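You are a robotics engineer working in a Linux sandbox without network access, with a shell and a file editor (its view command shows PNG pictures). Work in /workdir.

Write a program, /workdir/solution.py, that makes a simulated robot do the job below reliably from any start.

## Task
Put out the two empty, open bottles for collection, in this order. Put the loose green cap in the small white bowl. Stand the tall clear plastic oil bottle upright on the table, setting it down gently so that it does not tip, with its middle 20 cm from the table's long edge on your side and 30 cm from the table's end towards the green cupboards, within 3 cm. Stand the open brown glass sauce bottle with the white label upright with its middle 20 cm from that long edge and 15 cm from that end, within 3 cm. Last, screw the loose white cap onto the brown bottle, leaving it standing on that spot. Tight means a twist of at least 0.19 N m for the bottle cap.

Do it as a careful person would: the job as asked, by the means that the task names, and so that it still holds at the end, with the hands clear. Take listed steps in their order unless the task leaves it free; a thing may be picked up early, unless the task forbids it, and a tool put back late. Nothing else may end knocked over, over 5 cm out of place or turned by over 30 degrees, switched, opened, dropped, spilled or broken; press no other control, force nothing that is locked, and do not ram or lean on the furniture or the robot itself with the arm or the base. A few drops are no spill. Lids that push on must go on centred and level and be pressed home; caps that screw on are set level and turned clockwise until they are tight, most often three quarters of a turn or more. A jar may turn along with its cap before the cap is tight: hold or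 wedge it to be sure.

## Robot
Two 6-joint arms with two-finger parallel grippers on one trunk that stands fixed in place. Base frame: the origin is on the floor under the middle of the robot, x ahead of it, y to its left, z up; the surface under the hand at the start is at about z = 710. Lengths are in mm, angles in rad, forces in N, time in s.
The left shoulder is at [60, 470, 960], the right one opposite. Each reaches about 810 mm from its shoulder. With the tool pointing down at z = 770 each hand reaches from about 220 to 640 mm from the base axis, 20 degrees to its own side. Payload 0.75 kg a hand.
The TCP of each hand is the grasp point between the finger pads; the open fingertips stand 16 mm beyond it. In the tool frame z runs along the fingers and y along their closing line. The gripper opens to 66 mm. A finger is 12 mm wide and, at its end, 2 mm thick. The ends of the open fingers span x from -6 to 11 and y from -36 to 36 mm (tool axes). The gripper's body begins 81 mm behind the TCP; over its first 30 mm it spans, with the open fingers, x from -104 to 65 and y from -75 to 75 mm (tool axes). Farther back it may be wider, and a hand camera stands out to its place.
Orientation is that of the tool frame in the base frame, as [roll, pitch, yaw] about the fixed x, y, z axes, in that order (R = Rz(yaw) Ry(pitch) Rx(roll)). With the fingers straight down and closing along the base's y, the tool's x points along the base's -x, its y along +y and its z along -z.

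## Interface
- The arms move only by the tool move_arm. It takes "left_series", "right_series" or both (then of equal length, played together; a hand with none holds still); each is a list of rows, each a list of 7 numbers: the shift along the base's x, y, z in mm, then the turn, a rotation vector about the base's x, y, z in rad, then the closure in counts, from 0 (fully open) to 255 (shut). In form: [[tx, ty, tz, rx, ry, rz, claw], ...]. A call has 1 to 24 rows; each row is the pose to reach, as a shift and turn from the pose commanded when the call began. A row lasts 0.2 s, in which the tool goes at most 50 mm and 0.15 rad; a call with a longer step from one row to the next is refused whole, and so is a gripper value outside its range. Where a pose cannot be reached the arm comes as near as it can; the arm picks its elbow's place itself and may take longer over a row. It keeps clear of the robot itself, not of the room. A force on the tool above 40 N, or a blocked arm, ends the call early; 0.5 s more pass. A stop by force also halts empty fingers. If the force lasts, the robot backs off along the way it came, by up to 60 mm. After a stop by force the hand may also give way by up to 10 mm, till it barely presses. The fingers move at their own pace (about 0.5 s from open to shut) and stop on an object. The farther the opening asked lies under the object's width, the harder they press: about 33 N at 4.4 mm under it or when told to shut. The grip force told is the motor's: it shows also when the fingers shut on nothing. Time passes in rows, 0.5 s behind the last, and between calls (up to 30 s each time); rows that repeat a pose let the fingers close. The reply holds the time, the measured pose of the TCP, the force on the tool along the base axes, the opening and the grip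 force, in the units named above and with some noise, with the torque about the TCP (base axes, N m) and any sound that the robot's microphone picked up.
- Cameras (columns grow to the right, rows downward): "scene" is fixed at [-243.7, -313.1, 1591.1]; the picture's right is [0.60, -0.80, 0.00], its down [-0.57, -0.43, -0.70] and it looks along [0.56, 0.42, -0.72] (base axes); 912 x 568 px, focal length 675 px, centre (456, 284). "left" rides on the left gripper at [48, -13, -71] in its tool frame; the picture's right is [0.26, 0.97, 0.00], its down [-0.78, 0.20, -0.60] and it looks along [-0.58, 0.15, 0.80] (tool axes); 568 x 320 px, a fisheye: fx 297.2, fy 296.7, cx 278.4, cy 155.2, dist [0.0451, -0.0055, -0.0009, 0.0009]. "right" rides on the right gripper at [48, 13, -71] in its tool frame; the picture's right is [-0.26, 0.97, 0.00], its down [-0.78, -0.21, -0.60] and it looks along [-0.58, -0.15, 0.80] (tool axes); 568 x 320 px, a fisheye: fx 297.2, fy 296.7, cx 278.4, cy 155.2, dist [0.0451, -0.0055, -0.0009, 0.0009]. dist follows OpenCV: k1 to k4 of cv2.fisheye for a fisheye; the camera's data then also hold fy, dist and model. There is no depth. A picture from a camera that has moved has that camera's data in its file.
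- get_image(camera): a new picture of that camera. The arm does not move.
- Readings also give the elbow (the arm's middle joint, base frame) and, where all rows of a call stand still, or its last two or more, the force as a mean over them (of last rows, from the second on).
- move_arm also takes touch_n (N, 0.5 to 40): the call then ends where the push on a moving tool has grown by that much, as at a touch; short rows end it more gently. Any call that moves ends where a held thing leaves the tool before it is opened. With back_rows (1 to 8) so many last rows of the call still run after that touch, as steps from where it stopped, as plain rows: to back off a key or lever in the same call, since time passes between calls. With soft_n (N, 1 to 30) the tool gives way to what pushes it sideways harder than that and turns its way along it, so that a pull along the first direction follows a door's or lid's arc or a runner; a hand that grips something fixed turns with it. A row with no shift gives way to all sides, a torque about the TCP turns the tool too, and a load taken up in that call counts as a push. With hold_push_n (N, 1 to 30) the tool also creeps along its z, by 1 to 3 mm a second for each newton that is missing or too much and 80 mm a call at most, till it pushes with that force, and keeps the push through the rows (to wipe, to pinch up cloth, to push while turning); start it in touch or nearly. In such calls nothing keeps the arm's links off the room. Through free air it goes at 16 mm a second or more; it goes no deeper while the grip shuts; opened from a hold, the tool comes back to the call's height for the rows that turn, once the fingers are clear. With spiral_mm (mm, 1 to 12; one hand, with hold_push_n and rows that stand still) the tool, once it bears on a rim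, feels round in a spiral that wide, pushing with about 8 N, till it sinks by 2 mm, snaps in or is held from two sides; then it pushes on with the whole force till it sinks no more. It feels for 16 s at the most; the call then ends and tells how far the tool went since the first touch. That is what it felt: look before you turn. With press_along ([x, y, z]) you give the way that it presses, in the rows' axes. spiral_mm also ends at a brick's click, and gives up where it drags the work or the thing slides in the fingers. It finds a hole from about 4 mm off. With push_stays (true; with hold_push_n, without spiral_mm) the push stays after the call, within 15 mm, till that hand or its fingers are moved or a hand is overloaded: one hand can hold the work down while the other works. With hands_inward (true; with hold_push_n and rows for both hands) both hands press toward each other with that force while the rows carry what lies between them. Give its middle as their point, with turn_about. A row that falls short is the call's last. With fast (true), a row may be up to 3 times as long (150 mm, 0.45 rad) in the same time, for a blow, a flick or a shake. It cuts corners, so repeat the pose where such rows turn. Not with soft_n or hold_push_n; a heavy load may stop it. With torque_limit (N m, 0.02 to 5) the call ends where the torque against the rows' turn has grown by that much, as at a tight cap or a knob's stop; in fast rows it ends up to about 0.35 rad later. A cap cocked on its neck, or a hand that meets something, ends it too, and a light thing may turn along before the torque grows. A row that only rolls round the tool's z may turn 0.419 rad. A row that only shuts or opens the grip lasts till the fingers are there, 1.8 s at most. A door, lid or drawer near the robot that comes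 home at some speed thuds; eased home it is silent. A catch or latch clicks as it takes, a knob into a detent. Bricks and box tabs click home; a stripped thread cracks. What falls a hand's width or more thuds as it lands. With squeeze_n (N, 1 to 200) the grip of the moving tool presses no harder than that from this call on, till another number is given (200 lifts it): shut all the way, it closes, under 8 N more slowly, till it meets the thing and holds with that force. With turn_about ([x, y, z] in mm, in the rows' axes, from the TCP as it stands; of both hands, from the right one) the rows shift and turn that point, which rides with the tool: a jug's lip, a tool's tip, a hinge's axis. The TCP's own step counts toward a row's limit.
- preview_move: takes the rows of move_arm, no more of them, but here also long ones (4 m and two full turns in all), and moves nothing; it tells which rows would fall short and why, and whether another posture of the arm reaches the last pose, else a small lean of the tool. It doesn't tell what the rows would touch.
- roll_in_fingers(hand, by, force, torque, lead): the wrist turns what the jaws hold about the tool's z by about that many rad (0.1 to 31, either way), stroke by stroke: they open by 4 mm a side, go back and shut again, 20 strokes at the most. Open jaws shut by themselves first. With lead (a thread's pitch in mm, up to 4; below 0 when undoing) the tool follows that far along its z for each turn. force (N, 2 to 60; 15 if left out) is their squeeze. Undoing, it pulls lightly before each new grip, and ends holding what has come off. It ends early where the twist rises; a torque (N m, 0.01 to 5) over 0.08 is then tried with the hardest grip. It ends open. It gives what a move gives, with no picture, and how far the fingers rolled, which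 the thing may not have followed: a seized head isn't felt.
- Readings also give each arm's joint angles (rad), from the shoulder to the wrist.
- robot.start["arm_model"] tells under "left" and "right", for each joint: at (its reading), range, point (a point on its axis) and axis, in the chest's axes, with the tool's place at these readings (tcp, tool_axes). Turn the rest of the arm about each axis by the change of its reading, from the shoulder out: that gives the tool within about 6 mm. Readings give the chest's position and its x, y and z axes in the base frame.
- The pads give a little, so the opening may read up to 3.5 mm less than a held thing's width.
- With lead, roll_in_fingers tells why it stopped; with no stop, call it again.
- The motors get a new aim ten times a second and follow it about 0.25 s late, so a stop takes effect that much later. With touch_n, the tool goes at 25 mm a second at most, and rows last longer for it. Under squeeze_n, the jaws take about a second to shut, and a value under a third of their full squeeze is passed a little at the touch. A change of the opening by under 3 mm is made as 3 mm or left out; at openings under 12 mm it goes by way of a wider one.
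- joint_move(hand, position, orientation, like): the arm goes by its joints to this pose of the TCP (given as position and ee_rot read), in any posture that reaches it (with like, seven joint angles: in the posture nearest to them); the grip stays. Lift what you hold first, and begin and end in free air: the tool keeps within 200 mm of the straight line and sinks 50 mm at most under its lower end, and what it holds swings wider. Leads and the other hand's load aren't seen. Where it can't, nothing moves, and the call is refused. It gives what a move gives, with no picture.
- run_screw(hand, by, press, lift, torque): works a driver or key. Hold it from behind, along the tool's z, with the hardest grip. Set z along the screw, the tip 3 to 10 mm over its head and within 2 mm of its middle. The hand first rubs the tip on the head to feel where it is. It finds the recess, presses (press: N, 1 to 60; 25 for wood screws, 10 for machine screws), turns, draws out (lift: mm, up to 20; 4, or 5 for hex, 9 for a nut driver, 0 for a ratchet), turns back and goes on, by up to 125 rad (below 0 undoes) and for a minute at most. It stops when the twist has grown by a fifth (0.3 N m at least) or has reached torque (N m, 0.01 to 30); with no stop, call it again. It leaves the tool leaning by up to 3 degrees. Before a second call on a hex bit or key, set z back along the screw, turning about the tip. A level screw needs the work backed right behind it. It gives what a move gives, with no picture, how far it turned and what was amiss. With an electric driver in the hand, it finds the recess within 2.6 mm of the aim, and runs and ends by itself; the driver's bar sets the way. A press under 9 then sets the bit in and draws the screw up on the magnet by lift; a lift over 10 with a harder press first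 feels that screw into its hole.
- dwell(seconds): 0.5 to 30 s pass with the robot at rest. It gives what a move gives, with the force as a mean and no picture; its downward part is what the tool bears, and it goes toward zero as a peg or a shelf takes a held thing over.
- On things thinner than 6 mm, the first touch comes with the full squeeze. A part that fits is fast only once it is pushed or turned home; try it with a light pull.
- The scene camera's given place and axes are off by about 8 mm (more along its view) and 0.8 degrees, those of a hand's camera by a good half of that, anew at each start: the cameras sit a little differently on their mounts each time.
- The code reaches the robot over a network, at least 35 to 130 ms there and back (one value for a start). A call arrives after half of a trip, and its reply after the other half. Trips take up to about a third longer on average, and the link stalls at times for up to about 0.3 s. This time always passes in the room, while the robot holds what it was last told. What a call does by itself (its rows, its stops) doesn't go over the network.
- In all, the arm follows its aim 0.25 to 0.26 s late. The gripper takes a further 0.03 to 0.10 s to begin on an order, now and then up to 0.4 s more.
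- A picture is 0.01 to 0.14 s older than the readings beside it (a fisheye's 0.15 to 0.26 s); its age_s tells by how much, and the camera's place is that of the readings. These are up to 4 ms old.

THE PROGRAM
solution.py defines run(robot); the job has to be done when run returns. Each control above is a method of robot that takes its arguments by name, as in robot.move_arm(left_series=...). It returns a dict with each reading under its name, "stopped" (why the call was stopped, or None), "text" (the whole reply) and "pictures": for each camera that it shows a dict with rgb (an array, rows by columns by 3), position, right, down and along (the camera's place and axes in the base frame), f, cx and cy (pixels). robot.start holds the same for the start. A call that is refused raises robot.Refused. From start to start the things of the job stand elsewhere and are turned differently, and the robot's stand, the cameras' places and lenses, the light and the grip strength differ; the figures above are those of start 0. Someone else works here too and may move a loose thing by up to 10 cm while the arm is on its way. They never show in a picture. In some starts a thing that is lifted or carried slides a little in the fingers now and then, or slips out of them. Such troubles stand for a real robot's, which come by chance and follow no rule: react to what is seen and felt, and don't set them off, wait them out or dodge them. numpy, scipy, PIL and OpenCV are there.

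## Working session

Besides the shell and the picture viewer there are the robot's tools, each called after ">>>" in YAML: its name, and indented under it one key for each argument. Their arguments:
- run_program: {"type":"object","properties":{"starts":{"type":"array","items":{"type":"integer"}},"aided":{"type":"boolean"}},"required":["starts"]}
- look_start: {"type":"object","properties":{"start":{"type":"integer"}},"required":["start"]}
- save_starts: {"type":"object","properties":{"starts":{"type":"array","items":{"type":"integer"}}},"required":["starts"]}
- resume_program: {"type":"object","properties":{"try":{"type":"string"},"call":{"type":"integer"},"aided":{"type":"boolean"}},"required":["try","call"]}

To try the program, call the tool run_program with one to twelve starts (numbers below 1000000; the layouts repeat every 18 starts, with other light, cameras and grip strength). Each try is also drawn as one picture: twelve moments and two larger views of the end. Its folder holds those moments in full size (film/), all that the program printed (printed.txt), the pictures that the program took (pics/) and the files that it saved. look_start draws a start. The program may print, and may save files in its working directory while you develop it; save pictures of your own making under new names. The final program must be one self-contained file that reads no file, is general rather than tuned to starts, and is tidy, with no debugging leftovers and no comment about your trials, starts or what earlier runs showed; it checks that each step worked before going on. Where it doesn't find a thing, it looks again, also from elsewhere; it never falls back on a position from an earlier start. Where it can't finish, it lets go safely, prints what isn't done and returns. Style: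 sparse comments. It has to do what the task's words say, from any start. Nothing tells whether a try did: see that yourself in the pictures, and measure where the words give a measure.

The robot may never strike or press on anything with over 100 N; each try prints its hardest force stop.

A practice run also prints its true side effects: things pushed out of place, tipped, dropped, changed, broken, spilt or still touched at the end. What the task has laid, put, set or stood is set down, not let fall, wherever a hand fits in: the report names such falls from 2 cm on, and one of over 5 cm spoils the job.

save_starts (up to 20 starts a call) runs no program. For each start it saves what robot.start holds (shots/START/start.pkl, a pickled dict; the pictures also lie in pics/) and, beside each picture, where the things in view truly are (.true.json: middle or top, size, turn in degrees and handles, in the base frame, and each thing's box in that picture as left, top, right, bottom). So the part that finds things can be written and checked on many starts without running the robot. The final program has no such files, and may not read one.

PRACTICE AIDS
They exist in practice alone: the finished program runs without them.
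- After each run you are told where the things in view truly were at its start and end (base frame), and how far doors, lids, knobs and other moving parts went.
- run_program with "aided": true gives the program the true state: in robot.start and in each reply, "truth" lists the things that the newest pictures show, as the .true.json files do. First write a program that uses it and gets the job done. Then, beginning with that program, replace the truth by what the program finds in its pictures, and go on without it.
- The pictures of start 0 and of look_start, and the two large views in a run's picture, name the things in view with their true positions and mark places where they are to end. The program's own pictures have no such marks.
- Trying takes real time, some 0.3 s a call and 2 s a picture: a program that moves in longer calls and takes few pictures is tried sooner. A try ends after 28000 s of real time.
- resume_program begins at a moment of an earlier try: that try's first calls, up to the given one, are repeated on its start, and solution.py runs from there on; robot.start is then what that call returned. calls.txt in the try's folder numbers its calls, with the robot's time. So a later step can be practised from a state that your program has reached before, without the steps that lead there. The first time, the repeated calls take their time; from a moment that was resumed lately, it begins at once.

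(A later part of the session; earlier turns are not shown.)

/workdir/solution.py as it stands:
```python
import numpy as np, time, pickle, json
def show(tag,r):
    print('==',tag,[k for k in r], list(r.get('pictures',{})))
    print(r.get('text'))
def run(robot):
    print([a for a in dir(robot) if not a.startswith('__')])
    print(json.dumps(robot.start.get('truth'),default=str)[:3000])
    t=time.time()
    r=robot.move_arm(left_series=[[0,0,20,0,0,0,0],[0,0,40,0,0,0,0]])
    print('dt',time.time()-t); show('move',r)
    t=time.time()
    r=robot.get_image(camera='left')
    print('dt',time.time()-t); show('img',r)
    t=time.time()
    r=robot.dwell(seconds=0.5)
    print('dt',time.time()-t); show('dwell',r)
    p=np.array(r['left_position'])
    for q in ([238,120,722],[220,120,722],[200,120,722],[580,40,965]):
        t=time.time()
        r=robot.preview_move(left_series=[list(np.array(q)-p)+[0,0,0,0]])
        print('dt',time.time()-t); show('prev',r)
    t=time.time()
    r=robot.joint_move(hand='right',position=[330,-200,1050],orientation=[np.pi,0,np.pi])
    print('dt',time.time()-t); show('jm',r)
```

```bash
mkdir -p /workdir/dev && cd /workdir/dev; cat > base.py <<'E'
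import numpy as np, time, pickle, json, cv2
from scipy.spatial.transform import Rotation as Rot
np.set_printoptions(precision=2,suppress=True,linewidth=160)
def tool_rot(yaw=0.,tilt=0.,roll=0.):
    down=np.diag([-1.,1.,-1.])
    return Rot.from_euler('z',yaw).as_matrix()@Rot.from_euler('y',-tilt).as_matrix()@down@Rot.from_euler('z',roll).as_matrix()
LOG=[]
class Arm:
    def __init__(s,robot,side):
        s.r=robot; s.side=side; s.claw=0; s.take(robot.start)
    def take(s,r):
        s.last=r
        s.p=np.array(r[s.side+'_position']); s.R=Rot.from_euler('xyz',r[s.side+'_ee_rot']).as_matrix()
        s.q=np.array(r[s.side+'_joint angles']); s.f=np.array(r[s.side+'_wrist_force']); s.t=np.array(r[s.side+'_ft_torque']); s.w=r[s.side+'_gripper_width']
    def rel(s,d,rv=(0,0,0),step=35.,hold=1,**kw):
        d=np.array(d,float); rv=np.array(rv,float)
        n=max(1,int(np.ceil(max(np.linalg.norm(d)/step,np.linalg.norm(rv)/0.13))))
        k=int(np.ceil(n/(24-hold)));n=int(np.ceil(n/k))
        for _ in range(k):
            rows=[[*map(float,d/k*i/n),*map(float,rv/k*i/n),s.claw] for i in list(range(1,n+1))+[n]*hold]
            r=s.r.move_arm(**{s.side+'_series':rows},**kw); s.take(r)
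            if r['stopped']: print('STOP',r['stopped']); break
        return r
    def go(s,p,R=None,**kw):
        rv=np.zeros(3) if R is None else Rot.from_matrix(R@s.R.T).as_rotvec()
        return s.rel(np.array(p)-s.p,rv,**kw)
    def grip(s,c,**kw):
        s.claw=c
        r=s.r.move_arm(**{s.side+'_series':[[0,0,0,0,0,0,c]]*3},**kw); s.take(r); return r
    def snap(s,tag='',cam=None):
        r=s.r.get_image(camera=cam or s.side); pic=r['pictures'][cam or s.side]
        LOG.append(dict(tag=tag,side=s.side,cam=cam or s.side,pic=pic,p=s.p,R=s.R,q=s.q,f=s.f,w=s.w,truth=r.get('truth')))
        return pic
def dump(robot):
    pickle.dump(dict(log=LOG,start=dict(robot.start)),open('log.pkl','wb'))
def thing(robot,name,r=None):
    for t in (r or robot.start)['truth']:
        if t['name']==name: return np.array(t['centre'])
E
cat > e1.py <<'E'
def run(robot):
    L,R=Arm(robot,'left'),Arm(robot,'right')
    rng=np.random.default_rng(1)
    R.snap('s'); L.snap('s')
    R.go([300,-420,1100],tool_rot())
    for A,sg in ((L,1),(R,-1)):
        A.take(robot.dwell(seconds=.5))
        for i in range(26):
            y=sg*rng.uniform(20,260)
            tilt=rng.choice([-.45,-.3,0,0,0,.3,.6])
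            p=[rng.uniform(290,400),y,rng.uniform(860,1080)]
            if tilt>0: p[2]=rng.uniform(900,1050)
            Rr=tool_rot(-sg*rng.uniform(-.2,.7),tilt,0)
            r=A.go(p,Rr,hold=2)
            A.snap('c')
            print(A.side,i,np.array(p),A.p-p,np.degrees(Rot.from_matrix(A.R@Rr.T).as_rotvec()),A.f,A.t)
        if sg>0: A.go([300,420,1100],tool_rot())
    A.go([350,-150,950],tool_rot())
    for d in ([2,0,0],[-2,0,0],[0,2,0],[0,-2,0],[0,0,2],[0,0,-2]):
        for k in range(6):
            p0=A.p; A.rel(d,hold=1); print(d,A.p-p0,A.f)
    dump(robot)
E
cat base.py e1.py > ../solution.py
```

```text
(no output)
```

>>> run_program:
  starts: [0,4]
  aided: true

```text
start 0: the program ran to its end; ended at 151 s after 147 calls; force stops 0; side effects: none; picture: runs/004_start0/film.png
truly, at the start (base frame, mm): lid middle [330.0, 120.0, 719.0], turned -90.0 degrees; small bowl middle [426.0, 255.0, 732.0], turned -165.0 degrees; sunflower oil bottle middle [580.0, 40.0, 846.0], turned -90.0 degrees; arm mounting strip top [340.0, 400.0, 710.0], turned -90.0 degrees; fish sauce bottle middle [599.0, -207.0, 810.0], turned 111.0 degrees; bottle cap middle [340.0, -190.0, 722.0], turned -90.0 degrees; wooden mortar middle [610.0, 300.0, 794.0], turned 150.0 degrees; wooden pestle middle [630.0, 329.0, 850.0], turned -69.0 degrees
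truly, at the end (base frame, mm): lid middle [330.0, 120.0, 719.0], turned -90.0 degrees; small bowl middle [426.0, 255.0, 732.0], turned -165.0 degrees; sunflower oil bottle middle [580.0, 40.0, 846.0], turned -90.0 degrees; arm mounting strip top [340.0, 400.0, 710.0], turned -90.0 degrees; fish sauce bottle middle [599.0, -207.0, 810.0], turned 111.0 degrees; bottle cap middle [340.0, -190.0, 722.0], turned -90.0 degrees; wooden pestle middle [630.0, 329.0, 850.0], turned -69.0 degrees
1.09 0.08 0.42] [7.2 9.3 5.6] [-0.31  0.3  -0.17]
right 18 [ 357.27 -205.73  867.46] [-1.87 -2.57  4.34] [-0.07 -1.2  -0.43] [-13.4  -8.1  -0.1] [ 0.15 -0.45 -0.1 ]
right 19 [ 352.76 -181.93  894.88] [ -1.16   0.43 -10.78] [-0.83  1.6  -0.25] [12.  11.7 -1.4] [-0.26  0.36 -0.07]
right 20 [ 305.84  -57.04 1017.82] [ 1.36 -2.06  9.58] [-0.11 -1.78  0.62] [ -9.9 -17.   -8.2] [ 0.43 -0.15  0.07]
right 21 [295.06 -52.19 898.46] [0.54 1.69 3.24] [ 0.03 -0.23  0.05] [2.  1.9 6.3] [-0.41  0.15  0.08]
right 22 [ 395.3  -148.87 1069.91] [ 0.1   5.27 -8.51] [-0.61  1.04 -0.42] [-10.2  -8.2 -10. ] [ 0.37 -0.28 -0.02]
right 23 [ 382.95 -181.18 1066.53] [ 1.65  1.98 -4.93] [-1.14  0.32  0.63] [14.4 13.2  5.1] [ 0.14 -0.01  0.06]
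right 24 [300.29 -48.35 991.9 ] [-4.99 -7.65 10.1 ] [ 0.63 -0.9  -0.67] [ -7.9 -15.3  -4.5] [-0.39  0.32  0.03]
right 25 [321.72 -83.44 881.5 ] [0.78 1.04 4.  ] [ 0.95  0.35 -0.07] [1.2 3.  6.4] [-0.39  0.2   0.01]
[2, 0, 0] [ 1.9 -1.7  1.7] [ 2.3  2.9 -4. ]
[2, 0, 0] [ 2.5 -0.6  1.1] [-0.3  1.  -4.7]
[2, 0, 0] [2.2 0.5 2.2] [-5.1 -5.7 -6.8]
[2, 0, 0] [2.2 0.6 2.7] [-7.6 -7.2 -5. ]
[2, 0, 0] [ 2.  -0.3  1.5] [-6.7 -6.5 -4.3]
[2, 0, 0] [1.9 0.4 2. ] [-10.1 -10.2  -4.5]
[-2, 0, 0] [0.1 0.1 0.1] [-4.2 -4.4 -0.9]
[-2, 0, 0] [-0.5  0.4  0. ] [-1.8 -2.8 -2. ]
[-2, 0, 0] [-1.8  0.5 -0.8] [6.2 6.6 2.8]
[-2, 0, 0] [-3.  -1.  -3.2] [8.6 8.3 2.6]
[-2, 0, 0] [-2.  -0.1 -1.3] [9.6 9.7 3. ]
[-2, 0, 0] [-2.5  0.1 -1.9] [12.1 11.7  1.9]
[0, 2, 0] [-1.   0.8  0.1] [ 3.3  3.  -0.9]
[0, 2, 0] [-0.7  1.1  0.1] [-1.8 -3.2 -2.7]
[0, 2, 0] [-0.1  1.5  0.9] [-4.4 -6.2 -5. ]
[0, 2, 0] [0.5 1.9 2.5] [-6.3 -8.9 -5. ]
[0, 2, 0] [0.6 3.4 3.5] [ -7.8 -11.1  -4.4]
[0, 2, 0] [0.1 2.  1.9] [ -9.7 -12.1  -3.1]
[0, -2, 0] [0.  0.1 0. ] [-3.4 -5.2 -0.3]
[0, -2, 0] [-0.3 -0.8 -0.9] [3.6 6.2 4.4]
[0, -2, 0] [ 0.1 -2.5 -2.3] [5.9 7.9 4. ]
[0, -2, 0] [ 0.9 -1.8 -0.9] [5.2 9.  3.2]
[0, -2, 0] [-0.8 -2.4 -2.6] [ 7.3 11.2  2.1]
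[0, -2, 0] [-0.2 -1.3 -1.5] [ 9.  11.   1.5]
[0, 0, 2] [ 0.2 -0.3  0. ] [ 6.4  7.9 -0.1]
[0, 0, 2] [ 0.  -0.5  0.2] [ 2.4  4.2 -5.3]
[0, 0, 2] [-0.7 -0.9  0.4] [ 0.3  1.1 -7.2]
[0, 0, 2] [-0.5 -0.5  0.5] [ 0.   0.2 -8.2]
[0, 0, 2] [ 0.1 -0.2  1.5] [-0.6  0.4 -8.3]
[0, 0, 2] [0.3 0.5 2.1] [ 0.2  0.6 -9.1]
[0, 0, -2] [0.2 0.1 0.4] [ 2.7  2.7 -5.4]
[0, 0, -2] [0.3 0.3 0.2] [ 9.   9.8 -0.1]
[0, 0, -2] [ 0.8  0.4 -1. ] [10.7 13.1  1.8]
[0, 0, -2] [ 0.2  0.4 -0.5] [ 9.8 10.5  1.2]
[0, 0, -2] [-0.5 -0.7 -1.7] [10.2 11.8  1.9]
[0, 0, -2] [-0.6 -0.5 -1.7] [ 9.3 10.6  2. ]

start 4: the program ran to its end; ended at 153 s after 147 calls; force stops 0; side effects: none; picture: runs/004_start4/film.png
truly, at the start (base frame, mm): lid middle [351.0, 20.0, 719.0], turned -90.0 degrees; small bowl middle [342.0, 179.0, 732.0], turned -23.0 degrees; sunflower oil bottle middle [601.0, -60.0, 846.0], turned -90.0 degrees; arm mounting strip top [440.0, 300.0, 710.0], turned -90.0 degrees; fish sauce bottle middle [596.0, -236.0, 810.0], turned 169.0 degrees; wooden pestle middle [651.0, 229.0, 851.0], turned -69.0 degrees; wooden mortar middle [631.0, 200.0, 794.0], turned 150.0 degrees; bottle cap middle [440.0, -290.0, 722.0], turned -90.0 degrees; chopping board middle [631.0, 220.0, 729.0], turned -90.0 degrees; non-slip mat middle [628.0, 208.0, 712.0], turned -90.0 degrees
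truly, at the end (base frame, mm): lid middle [351.0, 20.0, 719.0], turned -90.0 degrees; small bowl middle [342.0, 179.0, 732.0], turned -23.0 degrees; sunflower oil bottle middle [601.0, -60.0, 846.0], turned -90.0 degrees; arm mounting strip top [440.0, 300.0, 710.0], turned -90.0 degrees; fish sauce bottle middle [596.0, -236.0, 810.0], turned 169.0 degrees; bottle cap middle [440.0, -290.0, 722.0], turned -90.0 degrees; gas knob middle [530.0, 588.0, 761.0], turned to 0.0 degrees (shut 0.0, open 100.0)
truly, parts that move: gas knob turns from 0 (shut) to 100 (open) degrees: 0 at the start, 0 to 0 on the way, 0 at the end
.5  5.7] [-0.21  0.26 -0.18]
right 18 [ 357.27 -205.73  867.46] [-5.17 -4.47  6.64] [ 0.14 -1.38 -0.64] [-14.8  -9.2  -0.5] [ 0.02 -0.38 -0.03]
right 19 [ 352.76 -181.93  894.88] [  2.14   0.23 -12.08] [-1.    1.91  0.15] [14.3 11.6 -2.3] [-0.2   0.36 -0.01]
right 20 [ 305.84  -57.04 1017.82] [1.96 1.04 9.48] [-0.28 -2.02  0.1 ] [-10.5 -19.   -8.9] [ 0.28 -0.2   0.05]
right 21 [295.06 -52.19 898.46] [-0.26  0.79  5.44] [ 0.02 -0.4  -0.01] [3.  2.7 5.4] [-0.37  0.05  0.08]
right 22 [ 395.3  -148.87 1069.91] [ -0.1    2.47 -12.91] [-0.83  1.51 -0.19] [ -9.9  -8.5 -10.3] [ 0.19 -0.37 -0.02]
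right 23 [ 382.95 -181.18 1066.53] [ 1.95  1.78 -2.73] [-1.44 -0.04  0.46] [15.6 15.3  8.1] [-0.08  0.28  0.02]
right 24 [300.29 -48.35 991.9 ] [-2.29 -8.55 10.4 ] [ 0.92 -0.83 -0.38] [ -5.  -12.1  -1.6] [-0.29  0.2   0.  ]
right 25 [321.72 -83.44 881.5 ] [-1.32  5.34  5.8 ] [ 0.82 -0.04 -0.24] [0.5 3.5 6. ] [-0.28  0.17 -0.02]
[2, 0, 0] [ 0.7 -1.1  0.2] [ 2.1  2.2 -6.4]
[2, 0, 0] [ 1.  -0.8  0.7] [-1.7 -0.8 -6.9]
[2, 0, 0] [ 2.  -0.3  1.5] [-4.3 -3.7 -7.7]
[2, 0, 0] [ 2.3 -0.5  1.6] [-4.1 -3.6 -5. ]
[2, 0, 0] [ 2.  -0.3  1. ] [-6.  -5.8 -5.5]
[2, 0, 0] [2.  0.1 1.4] [-7.6 -7.5 -5.8]
[-2, 0, 0] [0.1 0.1 0.3] [-0.4 -0.4 -3.4]
[-2, 0, 0] [-0.6  0.5  0.1] [8.3 7.7 1.8]
[-2, 0, 0] [-2.   0.3 -1.3] [11.8 11.8  2.6]
[-2, 0, 0] [-2.2  0.1 -1.2] [13.  12.1  2.2]
[-2, 0, 0] [-2.   0.1 -1.7] [13.6 13.7  0.4]
[-2, 0, 0] [-2.5 -0.1 -1. ] [13.5 13.5 -0.2]
[0, 2, 0] [-1.1  0.7  0.2] [ 4.5  4.4 -4.6]
[0, 2, 0] [-0.7  0.8  0.3] [ 0.3 -2.  -6.2]
[0, 2, 0] [-0.2  1.9  1.6] [-4.  -6.7 -6.6]
[0, 2, 0] [0.4 2.3 2.2] [-5.6 -7.7 -5.8]
[0, 2, 0] [0.2 2.  2.2] [ -8.  -10.2  -4.8]
[0, 2, 0] [0.3 2.  2.2] [ -8.8 -10.5  -4.9]
[0, -2, 0] [0.  0.1 0.1] [-1.9 -1.6 -1.5]
[0, -2, 0] [ 0.  -0.1 -0.1] [5.7 6.8 3.1]
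[0, -2, 0] [-0.8 -2.  -1.9] [8.  9.5 3.1]
[0, -2, 0] [ 0.7 -1.8 -1.7] [ 9.1 11.4  0.8]
[0, -2, 0] [-0.6 -2.1 -1.9] [11.4 12.4  2. ]
[0, -2, 0] [ 0.1 -1.7 -1.4] [11.7 13.9  1.1]
[0, 0, 2] [ 0.3 -0.5  0. ] [ 9.1 10.9 -1.6]
[0, 0, 2] [-0.3 -0.7  0.1] [ 8.2  8.7 -3.6]
[0, 0, 2] [-0.8 -0.7  1. ] [ 4.7  5.1 -6.2]
[0, 0, 2] [-0.6 -0.8  0.7] [-0.9  1.  -7.9]
[0, 0, 2] [-0.3 -0.4  2.1] [ -1.1  -0.8 -10. ]
[0, 0, 2] [ 0.  -0.3  1.5] [ -0.7   0.6 -10. ]
[0, 0, -2] [0.3 0.2 0.5] [-0.5  1.1 -7.1]
[0, 0, -2] [0.7 0.6 0.1] [ 5.   6.7 -2.4]
[0, 0, -2] [0.7 0.9 0.4] [8.1 8.7 0.8]
[0, 0, -2] [ 0.4  0.5 -0.5] [10.  11.9  2. ]
[0, 0, -2] [-0.3 -0.4 -1.2] [10.9 11.3  2.2]
[0, 0, -2] [ 0.4  0.3 -0.4] [ 8.8 11.1  3. ]
```

```bash
cd /workdir; ls runs/004_start0 | head; python3 - <<'E'
import pickle,numpy as np,cv2
d=pickle.load(open('runs/004_start0/log.pkl','rb'))
L=d['log']; print(len(L)); print([ {k:v for k,v in t.items()} for t in L[3]['truth']][:2])
ims=[l['pic']['rgb'] for l in L]
sel=[2,3,4,5,6,7,8,9,28,29,30,31,32,33,34,35]
W=np.vstack([np.hstack([ims[i] for i in sel[r*4:r*4+4]]) for r in range(4)])
cv2.imwrite('/tmp/a.png',cv2.resize(W,None,fx=.75,fy=.75,interpolation=cv2.INTER_AREA)[...,::-1])
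E
```

```text
calls.txt
film
film.png
log.pkl
pics
printed.txt
solution.py
54
[{'name': 'lid', 'centre': [330.0, 120.0, 719.0], 'size': [37.0, 37.0, 18.0], 'yaw': -90.0, 'tilt': 0, 'foot_top_z': [710.0, 728.0]}, {'name': 'small bowl', 'centre': [426.0, 255.0, 732.0], 'size': [90.0, 90.0, 45.0], 'yaw': -165.0, 'tilt': 0, 'foot_top_z': [710.0, 755.0]}]
```

View /tmp/a.png

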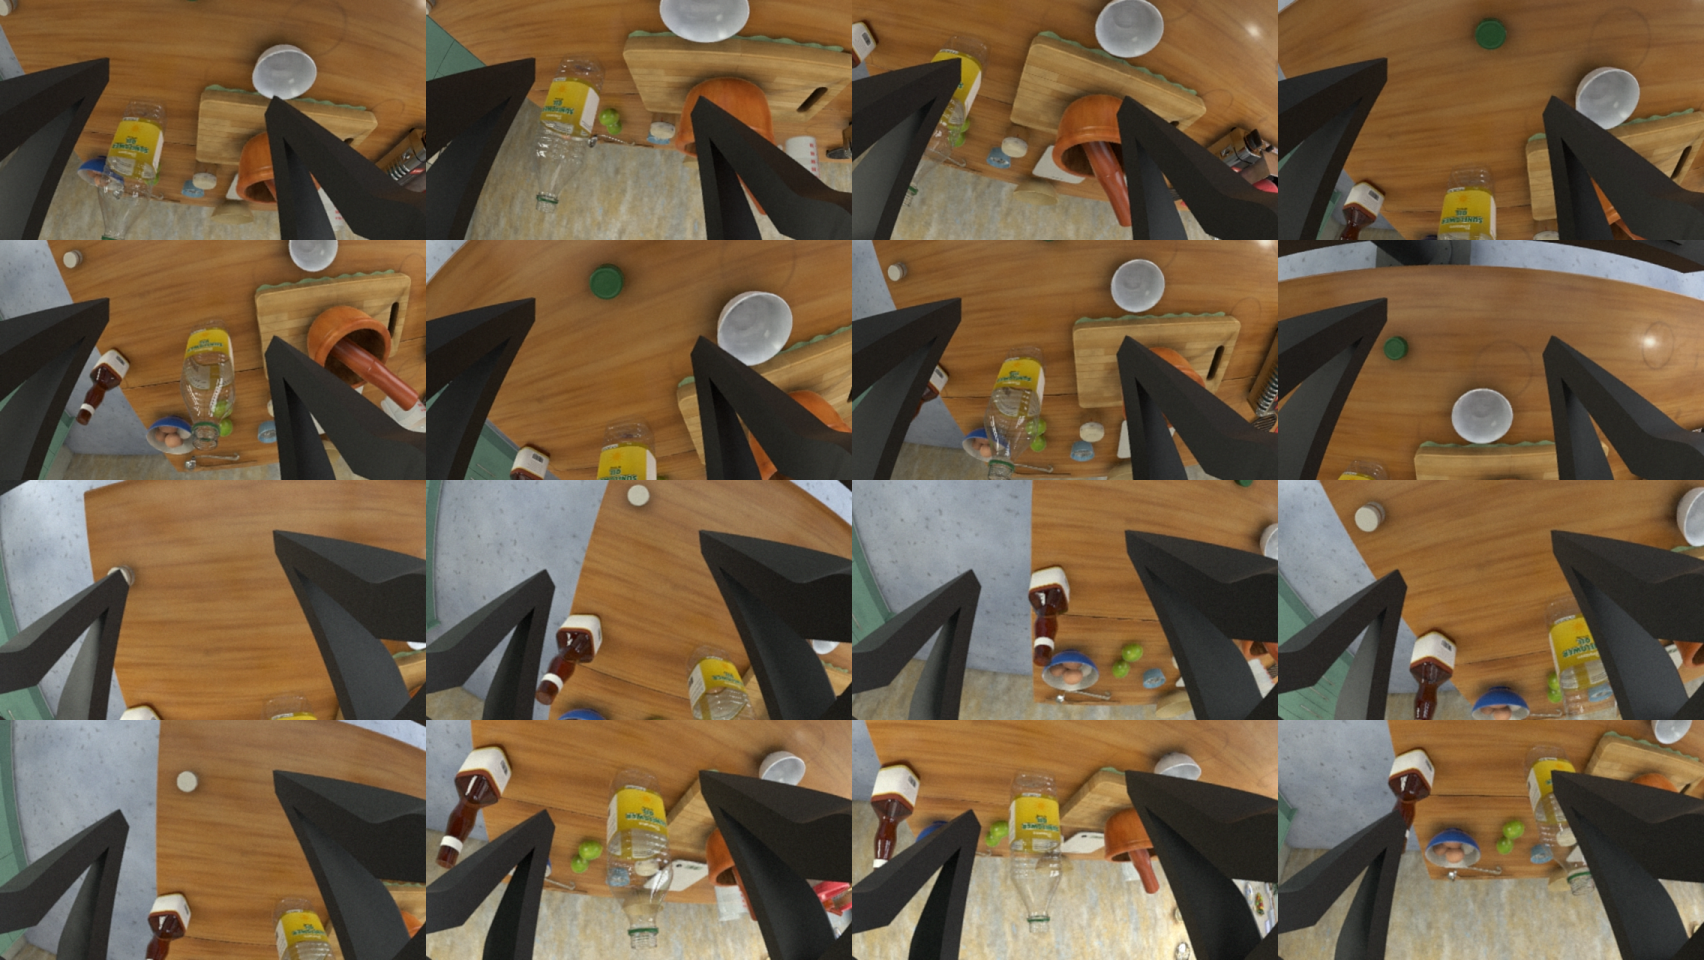

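```bash
cd /workdir/dev; cat > cam.py <<'E'
import numpy as np, cv2
from scipy.spatial.transform import Rotation as Rot
np.set_printoptions(precision=2,suppress=True,linewidth=170)
class Cam:
    def __init__(s,pic):
        s.rgb=pic['rgb']; s.p=np.array(pic['position'],float)
        s.R=Rot.from_matrix(np.array([pic['right'],pic['down'],pic['along']],float).T).as_matrix()
        s.f=np.array([pic['f'],pic.get('fy',pic['f'])]); s.c=np.array([pic['cx'],pic['cy']])
        s.k=np.array(pic['dist']) if pic.get('model')=='fisheye' else None
    def poly(s,t):
        t2=t*t; k=s.k
        return t*(1+t2*(k[0]+t2*(k[1]+t2*(k[2]+t2*k[3]))))
    def pix(s,v):
        if s.k is None: return v[...,:2]/np.maximum(v[...,2:],1e-6)*s.f+s.c
        r=np.hypot(v[...,0],v[...,1])+1e-9
        return v[...,:2]*(s.poly(np.minimum(np.arctan2(r,v[...,2]),1.5))/r)[...,None]*s.f+s.c
    def project(s,P): return s.pix((np.asarray(P)-s.p)@s.R)
    def bearing(s,uv):
        m=(np.asarray(uv,float)-s.c)/s.f
        if s.k is None:
            v=np.concatenate([m,np.ones(m.shape[:-1]+(1,))],-1); return v/np.linalg.norm(v,axis=-1,keepdims=True)
        d=np.linalg.norm(m,axis=-1)+1e-9; t=d.copy()
        for _ in range(8): t=t-(s.poly(t)-d)/(1+3*s.k[0]*t*t)
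        return np.concatenate([m*(np.sin(t)/d)[...,None],np.cos(t)[...,None]],-1)
    def ray(s,uv): return s.bearing(uv)@s.R.T
    def hit(s,uv,z):
        r=s.ray(uv); return s.p+r*((z-s.p[2])/r[...,2])[...,None]
E
cat > sfm.py <<'E'
import sys,pickle,itertools
from cam import *
from scipy.optimize import least_squares
from scipy.sparse import lil_matrix
run=sys.argv[1]
d=pickle.load(open(run+'/log.pkl','rb')); L=[l for l in d['log'] if l['cam']!='scene']
T={t['name']:np.array(t.get('centre',[0,0,0])) for t in d['start']['truth']}
cams=[Cam(l['pic']) for l in L]
X0,Y0=150,-420
gx,gy=np.meshgrid(np.arange(X0,900.),np.arange(Y0,650.),indexing='ij')
G=np.stack([gx,gy,np.full_like(gx,710)],-1)
sift=cv2.SIFT_create(2500,contrastThreshold=.012,edgeThreshold=25)
F=[];anch=[]
for i,c in enumerate(cams):
    hsv=cv2.cvtColor(c.rgb,cv2.COLOR_RGB2HSV)
    wood=((hsv[...,0]>5)&(hsv[...,0]<22)&(hsv[...,1]>110)&(hsv[...,2]>70)).astype(np.uint8)
    uv=c.project(G).astype(np.float32)
    g=cv2.cvtColor(c.rgb,cv2.COLOR_RGB2GRAY).astype(np.float32)
    o=cv2.remap(g,uv[...,0],uv[...,1],cv2.INTER_CUBIC); m=cv2.remap(wood,uv[...,0],uv[...,1],cv2.INTER_NEAREST)
    m&=(np.linalg.norm(G-c.p,axis=-1)<600)
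    mf=m.astype(np.float32)
    hp=(o/(cv2.GaussianBlur(o*mf,(0,0),14)/(cv2.GaussianBlur(mf,(0,0),14)+1e-4)+1)-1)*mf
    im=np.clip(128+cv2.GaussianBlur(hp,(0,0),1.2)*900,0,255).astype(np.uint8)
    k,de=sift.detectAndCompute(im,cv2.erode(m,np.ones((15,15),np.uint8)))
    P=np.array([[X0+p.pt[1],Y0+p.pt[0],710] for p in k]).reshape(-1,3)
    F.append((P,de,c.bearing(c.project(P)) if len(P) else None))
    if i in(8,9): cv2.imwrite(f'/tmp/o{i}.png',im)
    for name,z,mask,rad in (('lid',722,(hsv[...,0]>40)&(hsv[...,0]<90)&(hsv[...,1]>80),18.5),('bottle cap',724,(hsv[...,1]<85)&(hsv[...,2]>90),16)):
        if name not in T: continue
        n,lab,st,ce=cv2.connectedComponentsWithStats(mask.astype(np.uint8))
        for j in range(1,n):
            if st[j,0]<2 or st[j,1]<2 or st[j,0]+st[j,2]>566 or st[j,1]+st[j,3]>318: continue
            h=c.hit(ce[j],z); dist=np.linalg.norm(h-c.p); a=np.pi*(rad*c.f[0]/dist)**2
            if np.linalg.norm(h[:2]-T[name][:2])<55 and .8<st[j,4]/a<1.8:
                anch.append((i,c.bearing(ce[j]),T[name]))
print('anchors',len(anch))
M=[];bf=cv2.BFMatcher()
for i,j in itertools.combinations(range(len(cams)),2):
    if len(F[i][0])<10 or len(F[j][0])<10: continue
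    mask=(np.linalg.norm(F[i][0][:,None]-F[j][0][None],axis=-1)<70).astype(np.uint8)
    mm=[m[0] for m in bf.knnMatch(F[i][1],F[j][1],k=2,mask=mask) if len(m)==2 and m[0].distance<.75*m[1].distance]
    if len(mm)<12: continue
    a=np.array([m.queryIdx for m in mm]);b=np.array([m.trainIdx for m in mm])
    H,inl=cv2.findHomography(F[i][0][a,:2],F[j][0][b,:2],cv2.RANSAC,2.)
    if H is None or inl.sum()<12: continue
    k=np.flatnonzero(inl.ravel())[:40]
    M.append((i,j,F[i][2][a[k]],F[j][2][b[k]]))
print('pairs',len(M))
I=np.concatenate([[m[0]]*len(m[2]) for m in M]);J=np.concatenate([[m[1]]*len(m[2]) for m in M])
A=np.vstack([m[2] for m in M]);B=np.vstack([m[3] for m in M])
P0=np.array([c.p for c in cams]);R0=np.array([c.R for c in cams]);N=len(cams)
AI=np.array([a[0] for a in anch]);AB=np.array([a[1] for a in anch]);AT=np.array([a[2] for a in anch])
def poses(x):
    x=x.reshape(N,6); return P0+x[:,:3],Rot.from_rotvec(x[:,3:]/300).as_matrix()@R0
def hit(p,R,b,z):
    r=np.einsum('nij,nj->ni',R,b); return (p+r*((z-p[:,2])/r[:,2])[:,None])[:,:2]
def res(x):
    p,R=poses(x)
    return np.concatenate([(hit(p[I],R[I],A,710)-hit(p[J],R[J],B,710)).ravel(),2*(hit(p[AI],R[AI],AB,AT[:,2])-AT[:,:2]).ravel(),x/40])
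S=lil_matrix((2*len(I)+2*len(AI)+6*N,6*N),dtype=int)
for n,(i,j) in enumerate(zip(I,J)): S[2*n:2*n+2,6*i:6*i+6]=1;S[2*n:2*n+2,6*j:6*j+6]=1
for n,i in enumerate(AI): S[2*len(I)+2*n:2*len(I)+2*n+2,6*i:6*i+6]=1
for n in range(6*N): S[2*len(I)+2*len(AI)+n,n]=1
x=np.zeros(6*N)
from scipy.optimize._numdiff import approx_derivative,group_columns
grp=group_columns(S)
for it in range(25):
    r=res(x); Jm=approx_derivative(res,x,sparsity=(S,grp),method='2-point').tocsr()
    sc=20 if it<4 else 3 if it<10 else 1
    w=1/(1+(r/sc)**2); w[-6*N:]=1
    Jw=Jm.multiply(w[:,None]).tocsr(); H=(Jm.T@Jw).toarray(); x=x-np.linalg.solve(H,Jw.T@r)
r=res(x); print('med',np.median(abs(r[:2*len(I)])),np.median(abs(r[2*len(I):-6*N]))/2)
sd=np.sqrt(np.diag(np.linalg.inv(H))).reshape(N,6)
p,R=poses(x); out=[]
for i,l in enumerate(L):
    dR=R[i]@R0[i].T; tcp=p[i]+dR@(l['p']-P0[i]); n=(I==i).sum()+(J==i).sum()
    out.append(dict(side=l['side'],q=l['q'],p=l['p'],R=l['R'],f=l['f'],dR=dR,dtcp=tcp-l['p'],n=n,cp=p[i],cR=R[i],cp0=P0[i],cR0=R0[i],sd=sd[i]))
    if '-q' not in sys.argv and n>100: print(i,l['side'][0],n,l['p'].round(),'tilt %.0f'%np.degrees(np.arcsin(l['R'][0,2])),'dtcp',(tcp-l['p']).round(1),'rot',np.degrees(Rot.from_matrix(dR).as_rotvec()).round(1),'tool',np.degrees(l['R'].T@Rot.from_matrix(dR).as_rotvec()).round(1),'sd %.1f'%sd[i,:3].max())
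pickle.dump(dict(out=out,model=d['start']['arm_model']),open(run+'/sfm.pkl','wb'))
E
time python3 sfm.py ../runs/004_start0
```

```text
anchors 21
pairs 706
med 0.013551747507790424 53.51678874119392
0 r 308 [ 312. -168. 1104.] tilt -0 dtcp [  65.4  171.9 -461.2] rot [-0.4  0.1  0.9] tool [ 0.4  0.1 -0.9] sd 5.4
1 l 930 [ 345.   78. 1014.] tilt -1 dtcp [  32.7  -48.7 -373.3] rot [-0.3  2.  -2.7] tool [0.2 2.  2.7] sd 5.4
2 l 630 [304. 144. 944.] tilt 16 dtcp [  91.9 -124.6 -289.5] rot [-0.4  3.4 -0.4] tool [1.1 3.3 0.1] sd 5.4
3 l 556 [335. 217. 909.] tilt 30 dtcp [  72.5 -221.8 -231.7] rot [-1.1  3.5  1.3] tool [ 1.4  2.5 -2.6] sd 5.4
4 l 738 [377. 152. 971.] tilt 18 dtcp [  20.3 -116.2 -312.3] rot [-0.2  2.2 -0.8] tool [0.3 2.2 0.7] sd 5.4
5 l 791 [312. 117. 918.] tilt -0 dtcp [  64.1 -110.6 -278.8] rot [-1.6  3.3 -1. ] tool [2.9 2.2 1.1] sd 5.4
6 l 682 [ 397.   83. 1069.] tilt -0 dtcp [ -18.3  -77.1 -427.6] rot [ 0.1  1.5 -4.5] tool [0.5 1.4 4.5] sd 5.4
7 l 848 [322. 154. 889.] tilt -1 dtcp [  51.8 -156.5 -249.1] rot [-1.9  2.1 -0.6] tool [2.8 0.5 0.6] sd 5.4
8 l 832 [ 356.  141. 1034.] tilt 1 dtcp [  25.5 -129.4 -391.3] rot [-0.7  1.1 -2. ] tool [1.  0.8 2. ] sd 5.4
9 l 516 [298. 238. 976.] tilt -25 dtcp [  50.6 -209.7 -347.3] rot [-1.3 -0.3 -0.3] tool [ 1.  -0.6  0.8] sd 5.4
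10 l 860 [384.  40. 992.] tilt 1 dtcp [  -4.1  -13.1 -351.3] rot [ 0.1  2.2 -3.2] tool [-0.   2.2  3.1] sd 5.4
11 l 840 [345. 217. 969.] tilt -1 dtcp [  33.2 -209.8 -328.1] rot [-1.8  1.  -0.5] tool [2.  0.  0.5] sd 5.4
12 l 914 [ 366.   57. 1039.] tilt 1 dtcp [  14.5  -27.3 -396.2] rot [ 0.2  1.8 -3.5] tool [-0.2  1.8  3.5] sd 5.4
13 l 771 [ 310.  211. 1025.] tilt 13 dtcp [  81.4 -217.6 -368. ] rot [-1.1  2.4 -0.7] tool [2.3 1.4 0.1] sd 5.4
14 l 591 [320. 231. 872.] tilt 1 dtcp [  57.8 -219.3 -232.2] rot [-1.7  4.2  0.7] tool [ 3.1  3.3 -0.8] sd 5.4
15 l 877 [377. 194. 917.] tilt -0 dtcp [   0.6 -163.9 -277.4] rot [-1.8  2.3 -0.6] tool [1.7 2.3 0.6] sd 5.4
16 l 710 [401. 174. 962.] tilt 13 dtcp [  -9.9 -182.8 -306.1] rot [-1.5  2.1 -1.3] tool [2.7 0.9 0.6] sd 5.4
17 l 923 [355. 123. 996.] tilt 13 dtcp [  36.6 -133.9 -338.2] rot [-0.6  1.7 -1.1] tool [1.8 1.  0.7] sd 5.4
18 l 683 [362. 215. 935.] tilt 3 dtcp [  18.7 -210.5 -291.8] rot [-1.6  2.4 -0.1] tool [ 2.5  1.3 -0. ] sd 5.4
19 l 469 [ 381.   76. 1016.] tilt 33 dtcp [  29.   -41.7 -337.7] rot [ 1.   1.9 -1.1] tool [-0.3  1.9  1.5] sd 5.4
20 l 739 [366. 106. 965.] tilt 18 dtcp [  27.   -62.5 -308.4] rot [ 0.   3.5 -1.4] tool [-0.3  3.4  1.5] sd 5.4
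21 l 681 [334.  85. 880.] tilt -0 dtcp [  44.5  -74.  -240.8] rot [-1.8  2.4 -1.5] tool [2.5 1.6 1.5] sd 5.4
22 l 804 [364. 109. 954.] tilt -22 dtcp [ -16.8  -90.4 -325.8] rot [-2.1  1.7 -2.7] tool [1.2 0.3 3.6] sd 5.4
23 l 774 [381. 172. 973.] tilt 17 dtcp [  16.5 -138.5 -316.4] rot [-0.6  1.9 -0.8] tool [0.8 1.9 0.7] sd 5.4
24 l 315 [319. 256. 890.] tilt -24 dtcp [  26.8 -227.9 -262.8] rot [-2.2  1.9  0.3] tool [2.1 1.8 0.6] sd 5.4
25 l 587 [364. 208. 884.] tilt -18 dtcp [  -8.8 -181.7 -254.8] rot [-1.9  1.8  0. ] tool [2.  1.5 0.7] sd 5.4
26 l 964 [341. 120. 972.] tilt -1 dtcp [  34.4 -115.8 -332.2] rot [-1.3  2.  -1.6] tool [2.1 1.  1.7] sd 5.4
27 l 910 [331. 191. 968.] tilt 1 dtcp [  49.9 -167.9 -326.7] rot [-1.5  2.3 -0.9] tool [1.8 2.  0.9] sd 5.4
28 r 458 [322. -48. 928.] tilt -25 dtcp [  22.3   52.9 -300.1] rot [-1.   0.4  0.4] tool [1.  0.5 0.1] sd 5.4
29 r 340 [ 397. -156. 1013.] tilt -17 dtcp [ -43.4  173.7 -383.8] rot [0.2 1.6 0.6] tool [-0.8  1.3 -0.8] sd 5.4
30 r 205 [ 391. -201. 1018.] tilt 0 dtcp [ -10.6  218.6 -376.1] rot [-0.4  0.3  1.4] tool [ 0.3  0.4 -1.4] sd 5.4
31 r 579 [343. -44. 917.] tilt 2 dtcp [  35.8   44.4 -273.7] rot [-1.5  0.   1.2] tool [ 1.5 -0.1 -1.2] sd 5.4
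32 r 442 [ 320. -136. 1015.] tilt -18 dtcp [  34.2  146.  -384.4] rot [-0.3  0.9  0.7] tool [ 0.3  1.  -0.7] sd 5.4
33 r 209 [397. -58. 960.] tilt 15 dtcp [  -3.7  103.2 -300.4] rot [-1.5 -0.4  1. ] tool [ 1.1  0.5 -1.4] sd 5.4
34 r 388 [311. -52. 920.] tilt 28 dtcp [  90.8  101.1 -243.1] rot [-2.9  0.7  1.8] tool [ 0.7  2.1 -2.7] sd 5.4
35 r 110 [ 395. -112. 1014.] tilt 18 dtcp [   4.2  136.3 -353.7] rot [-0.9  0.3  0.8] tool [ 0.5  0.5 -1. ] sd 5.4
36 r 384 [393. -96. 905.] tilt -13 dtcp [ -36.2  119.6 -274.9] rot [-0.4  0.6  0.9] tool [ 0.2  0.7 -0.8] sd 5.4
37 r 291 [ 333. -200.  995.] tilt -1 dtcp [  47.8  210.7 -352.4] rot [-0.7 -1.8  1.1] tool [ 1.  -1.7 -1.1] sd 5.4
38 r 417 [ 288. -116.  976.] tilt 0 dtcp [  87.1  154.7 -333.9] rot [-0.8 -0.   1.4] tool [ 0.6  0.5 -1.4] sd 5.4
39 r 463 [373. -85. 956.] tilt 0 dtcp [   6.1   90.6 -313.3] rot [ 0.  -0.1  0.1] tool [-0.  -0.1 -0.1] sd 5.4
41 r 160 [ 353. -229. 1045.] tilt -24 dtcp [  -6.7  238.9 -416.8] rot [-0.5  0.4  1.4] tool [ 0.9  0.6 -1.1] sd 5.4
43 r 587 [312. -52. 954.] tilt 15 dtcp [  81.5   90.9 -295.6] rot [-2.2 -0.3  1.2] tool [ 1.6  0.9 -1.7] sd 5.4
44 r 181 [ 372. -163.  979.] tilt -1 dtcp [   4.6  168.8 -338.4] rot [-0.5  1.   1.2] tool [ 0.4  0.9 -1.2] sd 5.4
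47 r 419 [ 352. -182.  884.] tilt -2 dtcp [  20.7  215.5 -245.6] rot [-1.6  1.   1.1] tool [ 0.7  1.7 -1.1] sd 5.4
48 r 630 [ 307.  -59. 1027.] tilt 2 dtcp [  73.4   68.1 -383.9] rot [-0.8  0.3  1.9] tool [ 0.7  0.3 -1.9] sd 5.4
49 r 544 [296. -50. 902.] tilt 0 dtcp [  81.1   54.3 -260.7] rot [-1.7  1.2  1.6] tool [ 1.8  1.2 -1.7] sd 5.4
50 r 312 [ 395. -144. 1061.] tilt -1 dtcp [ -15.4  173.3 -418.3] rot [ 0.1 -2.4  0.3] tool [ 1.1 -2.2 -0.3] sd 5.4
51 r 140 [ 385. -179. 1062.] tilt -0 dtcp [  -9.5  175.4 -419.2] rot [0.1 0.3 0.7] tool [-0.1  0.3 -0.7] sd 5.4
52 r 511 [ 295.  -56. 1002.] tilt 1 dtcp [  84.3   63.7 -359.3] rot [-1.   0.   1.8] tool [ 1.   0.1 -1.8] sd 5.4
53 r 599 [322. -82. 886.] tilt -0 dtcp [  55.2  108.2 -245.2] rot [-3.   0.2  0.2] tool [ 2.6  1.5 -0.2] sd 5.4
real	2m40.785s
user	2m22.863s
sys	0m13.384s
```

```bash
cd /workdir/dev; python3 - <<'E'
s=open('sfm.py').read()
s=s.replace("M=[];bf=cv2.BFMatcher()\nfor i,j in itertools.combinations(range(len(cams)),2):","import os\nM=[];bf=cv2.BFMatcher()\ncache=run+'/matches.pkl'\nif os.path.exists(cache): M=pickle.load(open(cache,'rb'))\nfor i,j in ([] if M else itertools.combinations(range(len(cams)),2)):")
s=s.replace("mask=(np.linalg.norm(F[i][0][:,None]-F[j][0][None],axis=-1)<70).astype(np.uint8)","from scipy.spatial.distance import cdist\n    mask=(cdist(F[i][0],F[j][0],'sqeuclidean')<70**2).astype(np.uint8)")
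s=s.replace("print('pairs',len(M))","print('pairs',len(M)); pickle.dump(M,open(cache,'wb'))")
s=s.replace("[(hit(p[I],R[I],A,710)-hit(p[J],R[J],B,710)).ravel(),","[((hit(p[I],R[I],A,710)-hit(p[J],R[J],B,710))*(600/(p[I,2]+p[J,2]-1420))[:,None]).ravel(),")
s=s.replace("if '-q' not in sys.argv and n>100:","if '-q' not in sys.argv and n>100 and i%2==0:")
s=s.replace(",'tool',np.degrees(l['R'].T@Rot.from_matrix(dR).as_rotvec()).round(1),'sd %.1f'%sd[i,:3].max()",",'sd %.1f'%sd[i,:3].max()")
open('sfm.py','w').write(s)
E
export OMP_NUM_THREADS=1; (python3 sfm.py ../runs/004_start0 > /tmp/s0 &  python3 sfm.py ../runs/004_start4 > /tmp/s4; wait); cat /tmp/s0 /tmp/s4
```

```text
anchors 21
pairs 706
med 0.8602448081259103 1.4324291610572857
0 r 308 [ 312. -168. 1104.] tilt -0 dtcp [61.3 24.  -2.9] rot [-2.2  6.6  3.5] sd 3.0
2 l 630 [304. 144. 944.] tilt 16 dtcp [ 26.8  12.9 -12.6] rot [-1.8  7.6  0.3] sd 0.7
4 l 738 [377. 152. 971.] tilt 18 dtcp [ 33.2  13.6 -21.5] rot [-2.5  9.6  0.2] sd 0.7
6 l 682 [ 397.   83. 1069.] tilt -0 dtcp [ 37.1   5.1 -26.9] rot [-2.2  7.4 -2.3] sd 1.4
8 l 832 [ 356.  141. 1034.] tilt 1 dtcp [ 39.3   7.4 -21.4] rot [-2.8  8.7 -1. ] sd 0.9
10 l 860 [384.  40. 992.] tilt 1 dtcp [ 32.6  11.5 -20.4] rot [-2.3  9.4 -1.5] sd 0.7
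12 l 914 [ 366.   57. 1039.] tilt 1 dtcp [ 39.   11.7 -21.2] rot [-2.1  9.5 -1.7] sd 0.8
14 l 591 [320. 231. 872.] tilt 1 dtcp [ 26.6   8.1 -12.6] rot [-3.7  9.   1. ] sd 0.8
16 l 710 [401. 174. 962.] tilt 13 dtcp [ 38.9   9.5 -23. ] rot [-3.8  8.8 -0.1] sd 0.7
18 l 683 [362. 215. 935.] tilt 3 dtcp [ 31.1   7.4 -19.8] rot [-3.8  8.5  0.3] sd 0.8
20 l 739 [366. 106. 965.] tilt 18 dtcp [ 33.4  18.  -16.7] rot [-2.7 10.6 -0.2] sd 0.7
22 l 804 [364. 109. 954.] tilt -22 dtcp [ 31.2  11.1 -16. ] rot [-4.2 10.1 -1.1] sd 0.7
24 l 315 [319. 256. 890.] tilt -24 dtcp [ 22.3   4.9 -12.2] rot [-4.2  9.   0.8] sd 0.8
26 l 964 [341. 120. 972.] tilt -1 dtcp [ 34.8  10.9 -15.2] rot [-3.7  9.2 -0.5] sd 0.7
28 r 458 [322. -48. 928.] tilt -25 dtcp [21.  14.4 -8. ] rot [-0.7  4.4  3.7] sd 0.8
30 r 205 [ 391. -201. 1018.] tilt 0 dtcp [ 40.2  17.2 -17.2] rot [-1.5  5.7  4.2] sd 1.3
32 r 442 [ 320. -136. 1015.] tilt -18 dtcp [36.1 19.4 -9.8] rot [-1.   5.4  3.7] sd 1.2
34 r 388 [311. -52. 920.] tilt 28 dtcp [21.1 28.6  7.4] rot [-3.7  3.1  3.7] sd 0.6
36 r 384 [393. -96. 905.] tilt -13 dtcp [ 13.1  17.  -14.5] rot [-1.1  4.5  4.1] sd 0.7
38 r 417 [ 288. -116.  976.] tilt 0 dtcp [26.6 20.5 -0. ] rot [-1.3  3.6  4.2] sd 0.9
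44 r 181 [ 372. -163.  979.] tilt -1 dtcp [ 33.1  13.7 -10.8] rot [-1.3  5.   4.4] sd 1.2
48 r 630 [ 307.  -59. 1027.] tilt 2 dtcp [41.6 18.6 -4.3] rot [-2.1  4.8  3.6] sd 0.9
50 r 312 [ 395. -144. 1061.] tilt -1 dtcp [ 43.9  19.7 -26. ] rot [-1.2  5.6  3.9] sd 1.8
52 r 511 [ 295.  -56. 1002.] tilt 1 dtcp [36.9 20.1 -0. ] rot [-2.4  4.5  3.5] sd 0.8
anchors 31
pairs 1015
med 0.7345195929684517 0.5196422883861374
0 r 453 [ 327. -262. 1127.] tilt -0 dtcp [ 34.2 -10.5  -6.9] rot [3.2 5.2 1.9] sd 2.5
2 l 1230 [306. 145. 944.] tilt 16 dtcp [26.2  1.8 15. ] rot [ 2.4  3.9 -2.8] sd 0.6
4 l 1011 [377. 150. 974.] tilt 19 dtcp [37.9  4.4 14.8] rot [ 2.2  6.4 -2.8] sd 0.6
6 l 997 [ 398.   83. 1070.] tilt -0 dtcp [37.7 -0.5  3.2] rot [ 2.   4.3 -1.4] sd 0.9
8 l 1219 [ 358.  140. 1037.] tilt 1 dtcp [46.2  0.  12.4] rot [ 2.3  6.2 -2.2] sd 0.8
10 l 1352 [383.  37. 996.] tilt 1 dtcp [36.1 -0.4  5.5] rot [ 2.4  5.2 -1.9] sd 0.5
12 l 1353 [ 366.   56. 1041.] tilt 1 dtcp [39.8 -1.1  7.4] rot [ 2.5  5.1 -1.8] sd 0.6
14 l 900 [319. 231. 873.] tilt 2 dtcp [22.4  4.1 16.8] rot [ 1.8  6.2 -3.3] sd 0.6
16 l 728 [399. 173. 960.] tilt 12 dtcp [36.4  1.2  6.5] rot [ 2.3  6.2 -2.8] sd 0.7
18 l 1062 [363. 215. 935.] tilt 2 dtcp [34.7  3.3 12.3] rot [ 2.  7. -3.] sd 0.7
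20 l 1145 [366. 109. 959.] tilt 17 dtcp [36.7  4.3 17. ] rot [ 2.   6.6 -2.7] sd 0.5
22 l 1057 [363. 111. 954.] tilt -22 dtcp [31.6  0.1  8.6] rot [ 1.5  6.  -2.1] sd 0.5
24 l 566 [319. 258. 892.] tilt -24 dtcp [23.1  9.7 17.9] rot [ 0.7  6.9 -3.6] sd 1.0
26 l 1400 [341. 121. 972.] tilt -2 dtcp [38.8  2.3 16. ] rot [ 1.7  6.4 -2.6] sd 0.6
28 r 615 [322. -48. 929.] tilt -25 dtcp [22.6 -1.5 15.2] rot [1.8 7.  0.5] sd 0.9
30 r 915 [ 390. -202. 1021.] tilt 1 dtcp [30.7 -4.2 -2.1] rot [2.5 6.7 0.9] sd 0.9
32 r 754 [ 324. -136. 1013.] tilt -18 dtcp [30.1 -1.5  7.4] rot [1.9 6.8 0.6] sd 0.9
34 r 959 [311. -50. 930.] tilt 29 dtcp [11.9 -8.2  6. ] rot [0.5 3.9 0.4] sd 0.5
36 r 690 [395. -94. 905.] tilt -13 dtcp [17.6  0.1  3.4] rot [1.4 7.  0.4] sd 0.6
38 r 826 [ 289. -117.  977.] tilt 0 dtcp [16.3 -6.4  7.9] rot [1.8 5.  1. ] sd 0.5
40 r 638 [ 331. -233. 1076.] tilt -0 dtcp [35.9 -6.1  1.5] rot [2.6 6.3 1.4] sd 1.2
42 r 929 [ 294. -109.  958.] tilt 33 dtcp [14.4 -9.   4. ] rot [0.6 4.  0.6] sd 0.5
44 r 1126 [ 371. -162.  976.] tilt -1 dtcp [24.5 -3.3  3.5] rot [2.1 6.3 0.8] sd 0.6
46 r 376 [ 352. -210.  874.] tilt -24 dtcp [12.1  2.7  2.6] rot [ 2.   4.1 -0.1] sd 0.6
48 r 1036 [ 308.  -56. 1027.] tilt 2 dtcp [31.2 -4.5 14.1] rot [1.4 7.  1.2] sd 0.7
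50 r 883 [ 395. -146. 1057.] tilt -2 dtcp [41.7  2.6 -1. ] rot [1.2 8.2 0.8] sd 1.1
52 r 950 [ 298.  -57. 1002.] tilt 1 dtcp [27.1 -1.4 16.5] rot [0.9 6.8 0.7] sd 0.6
```

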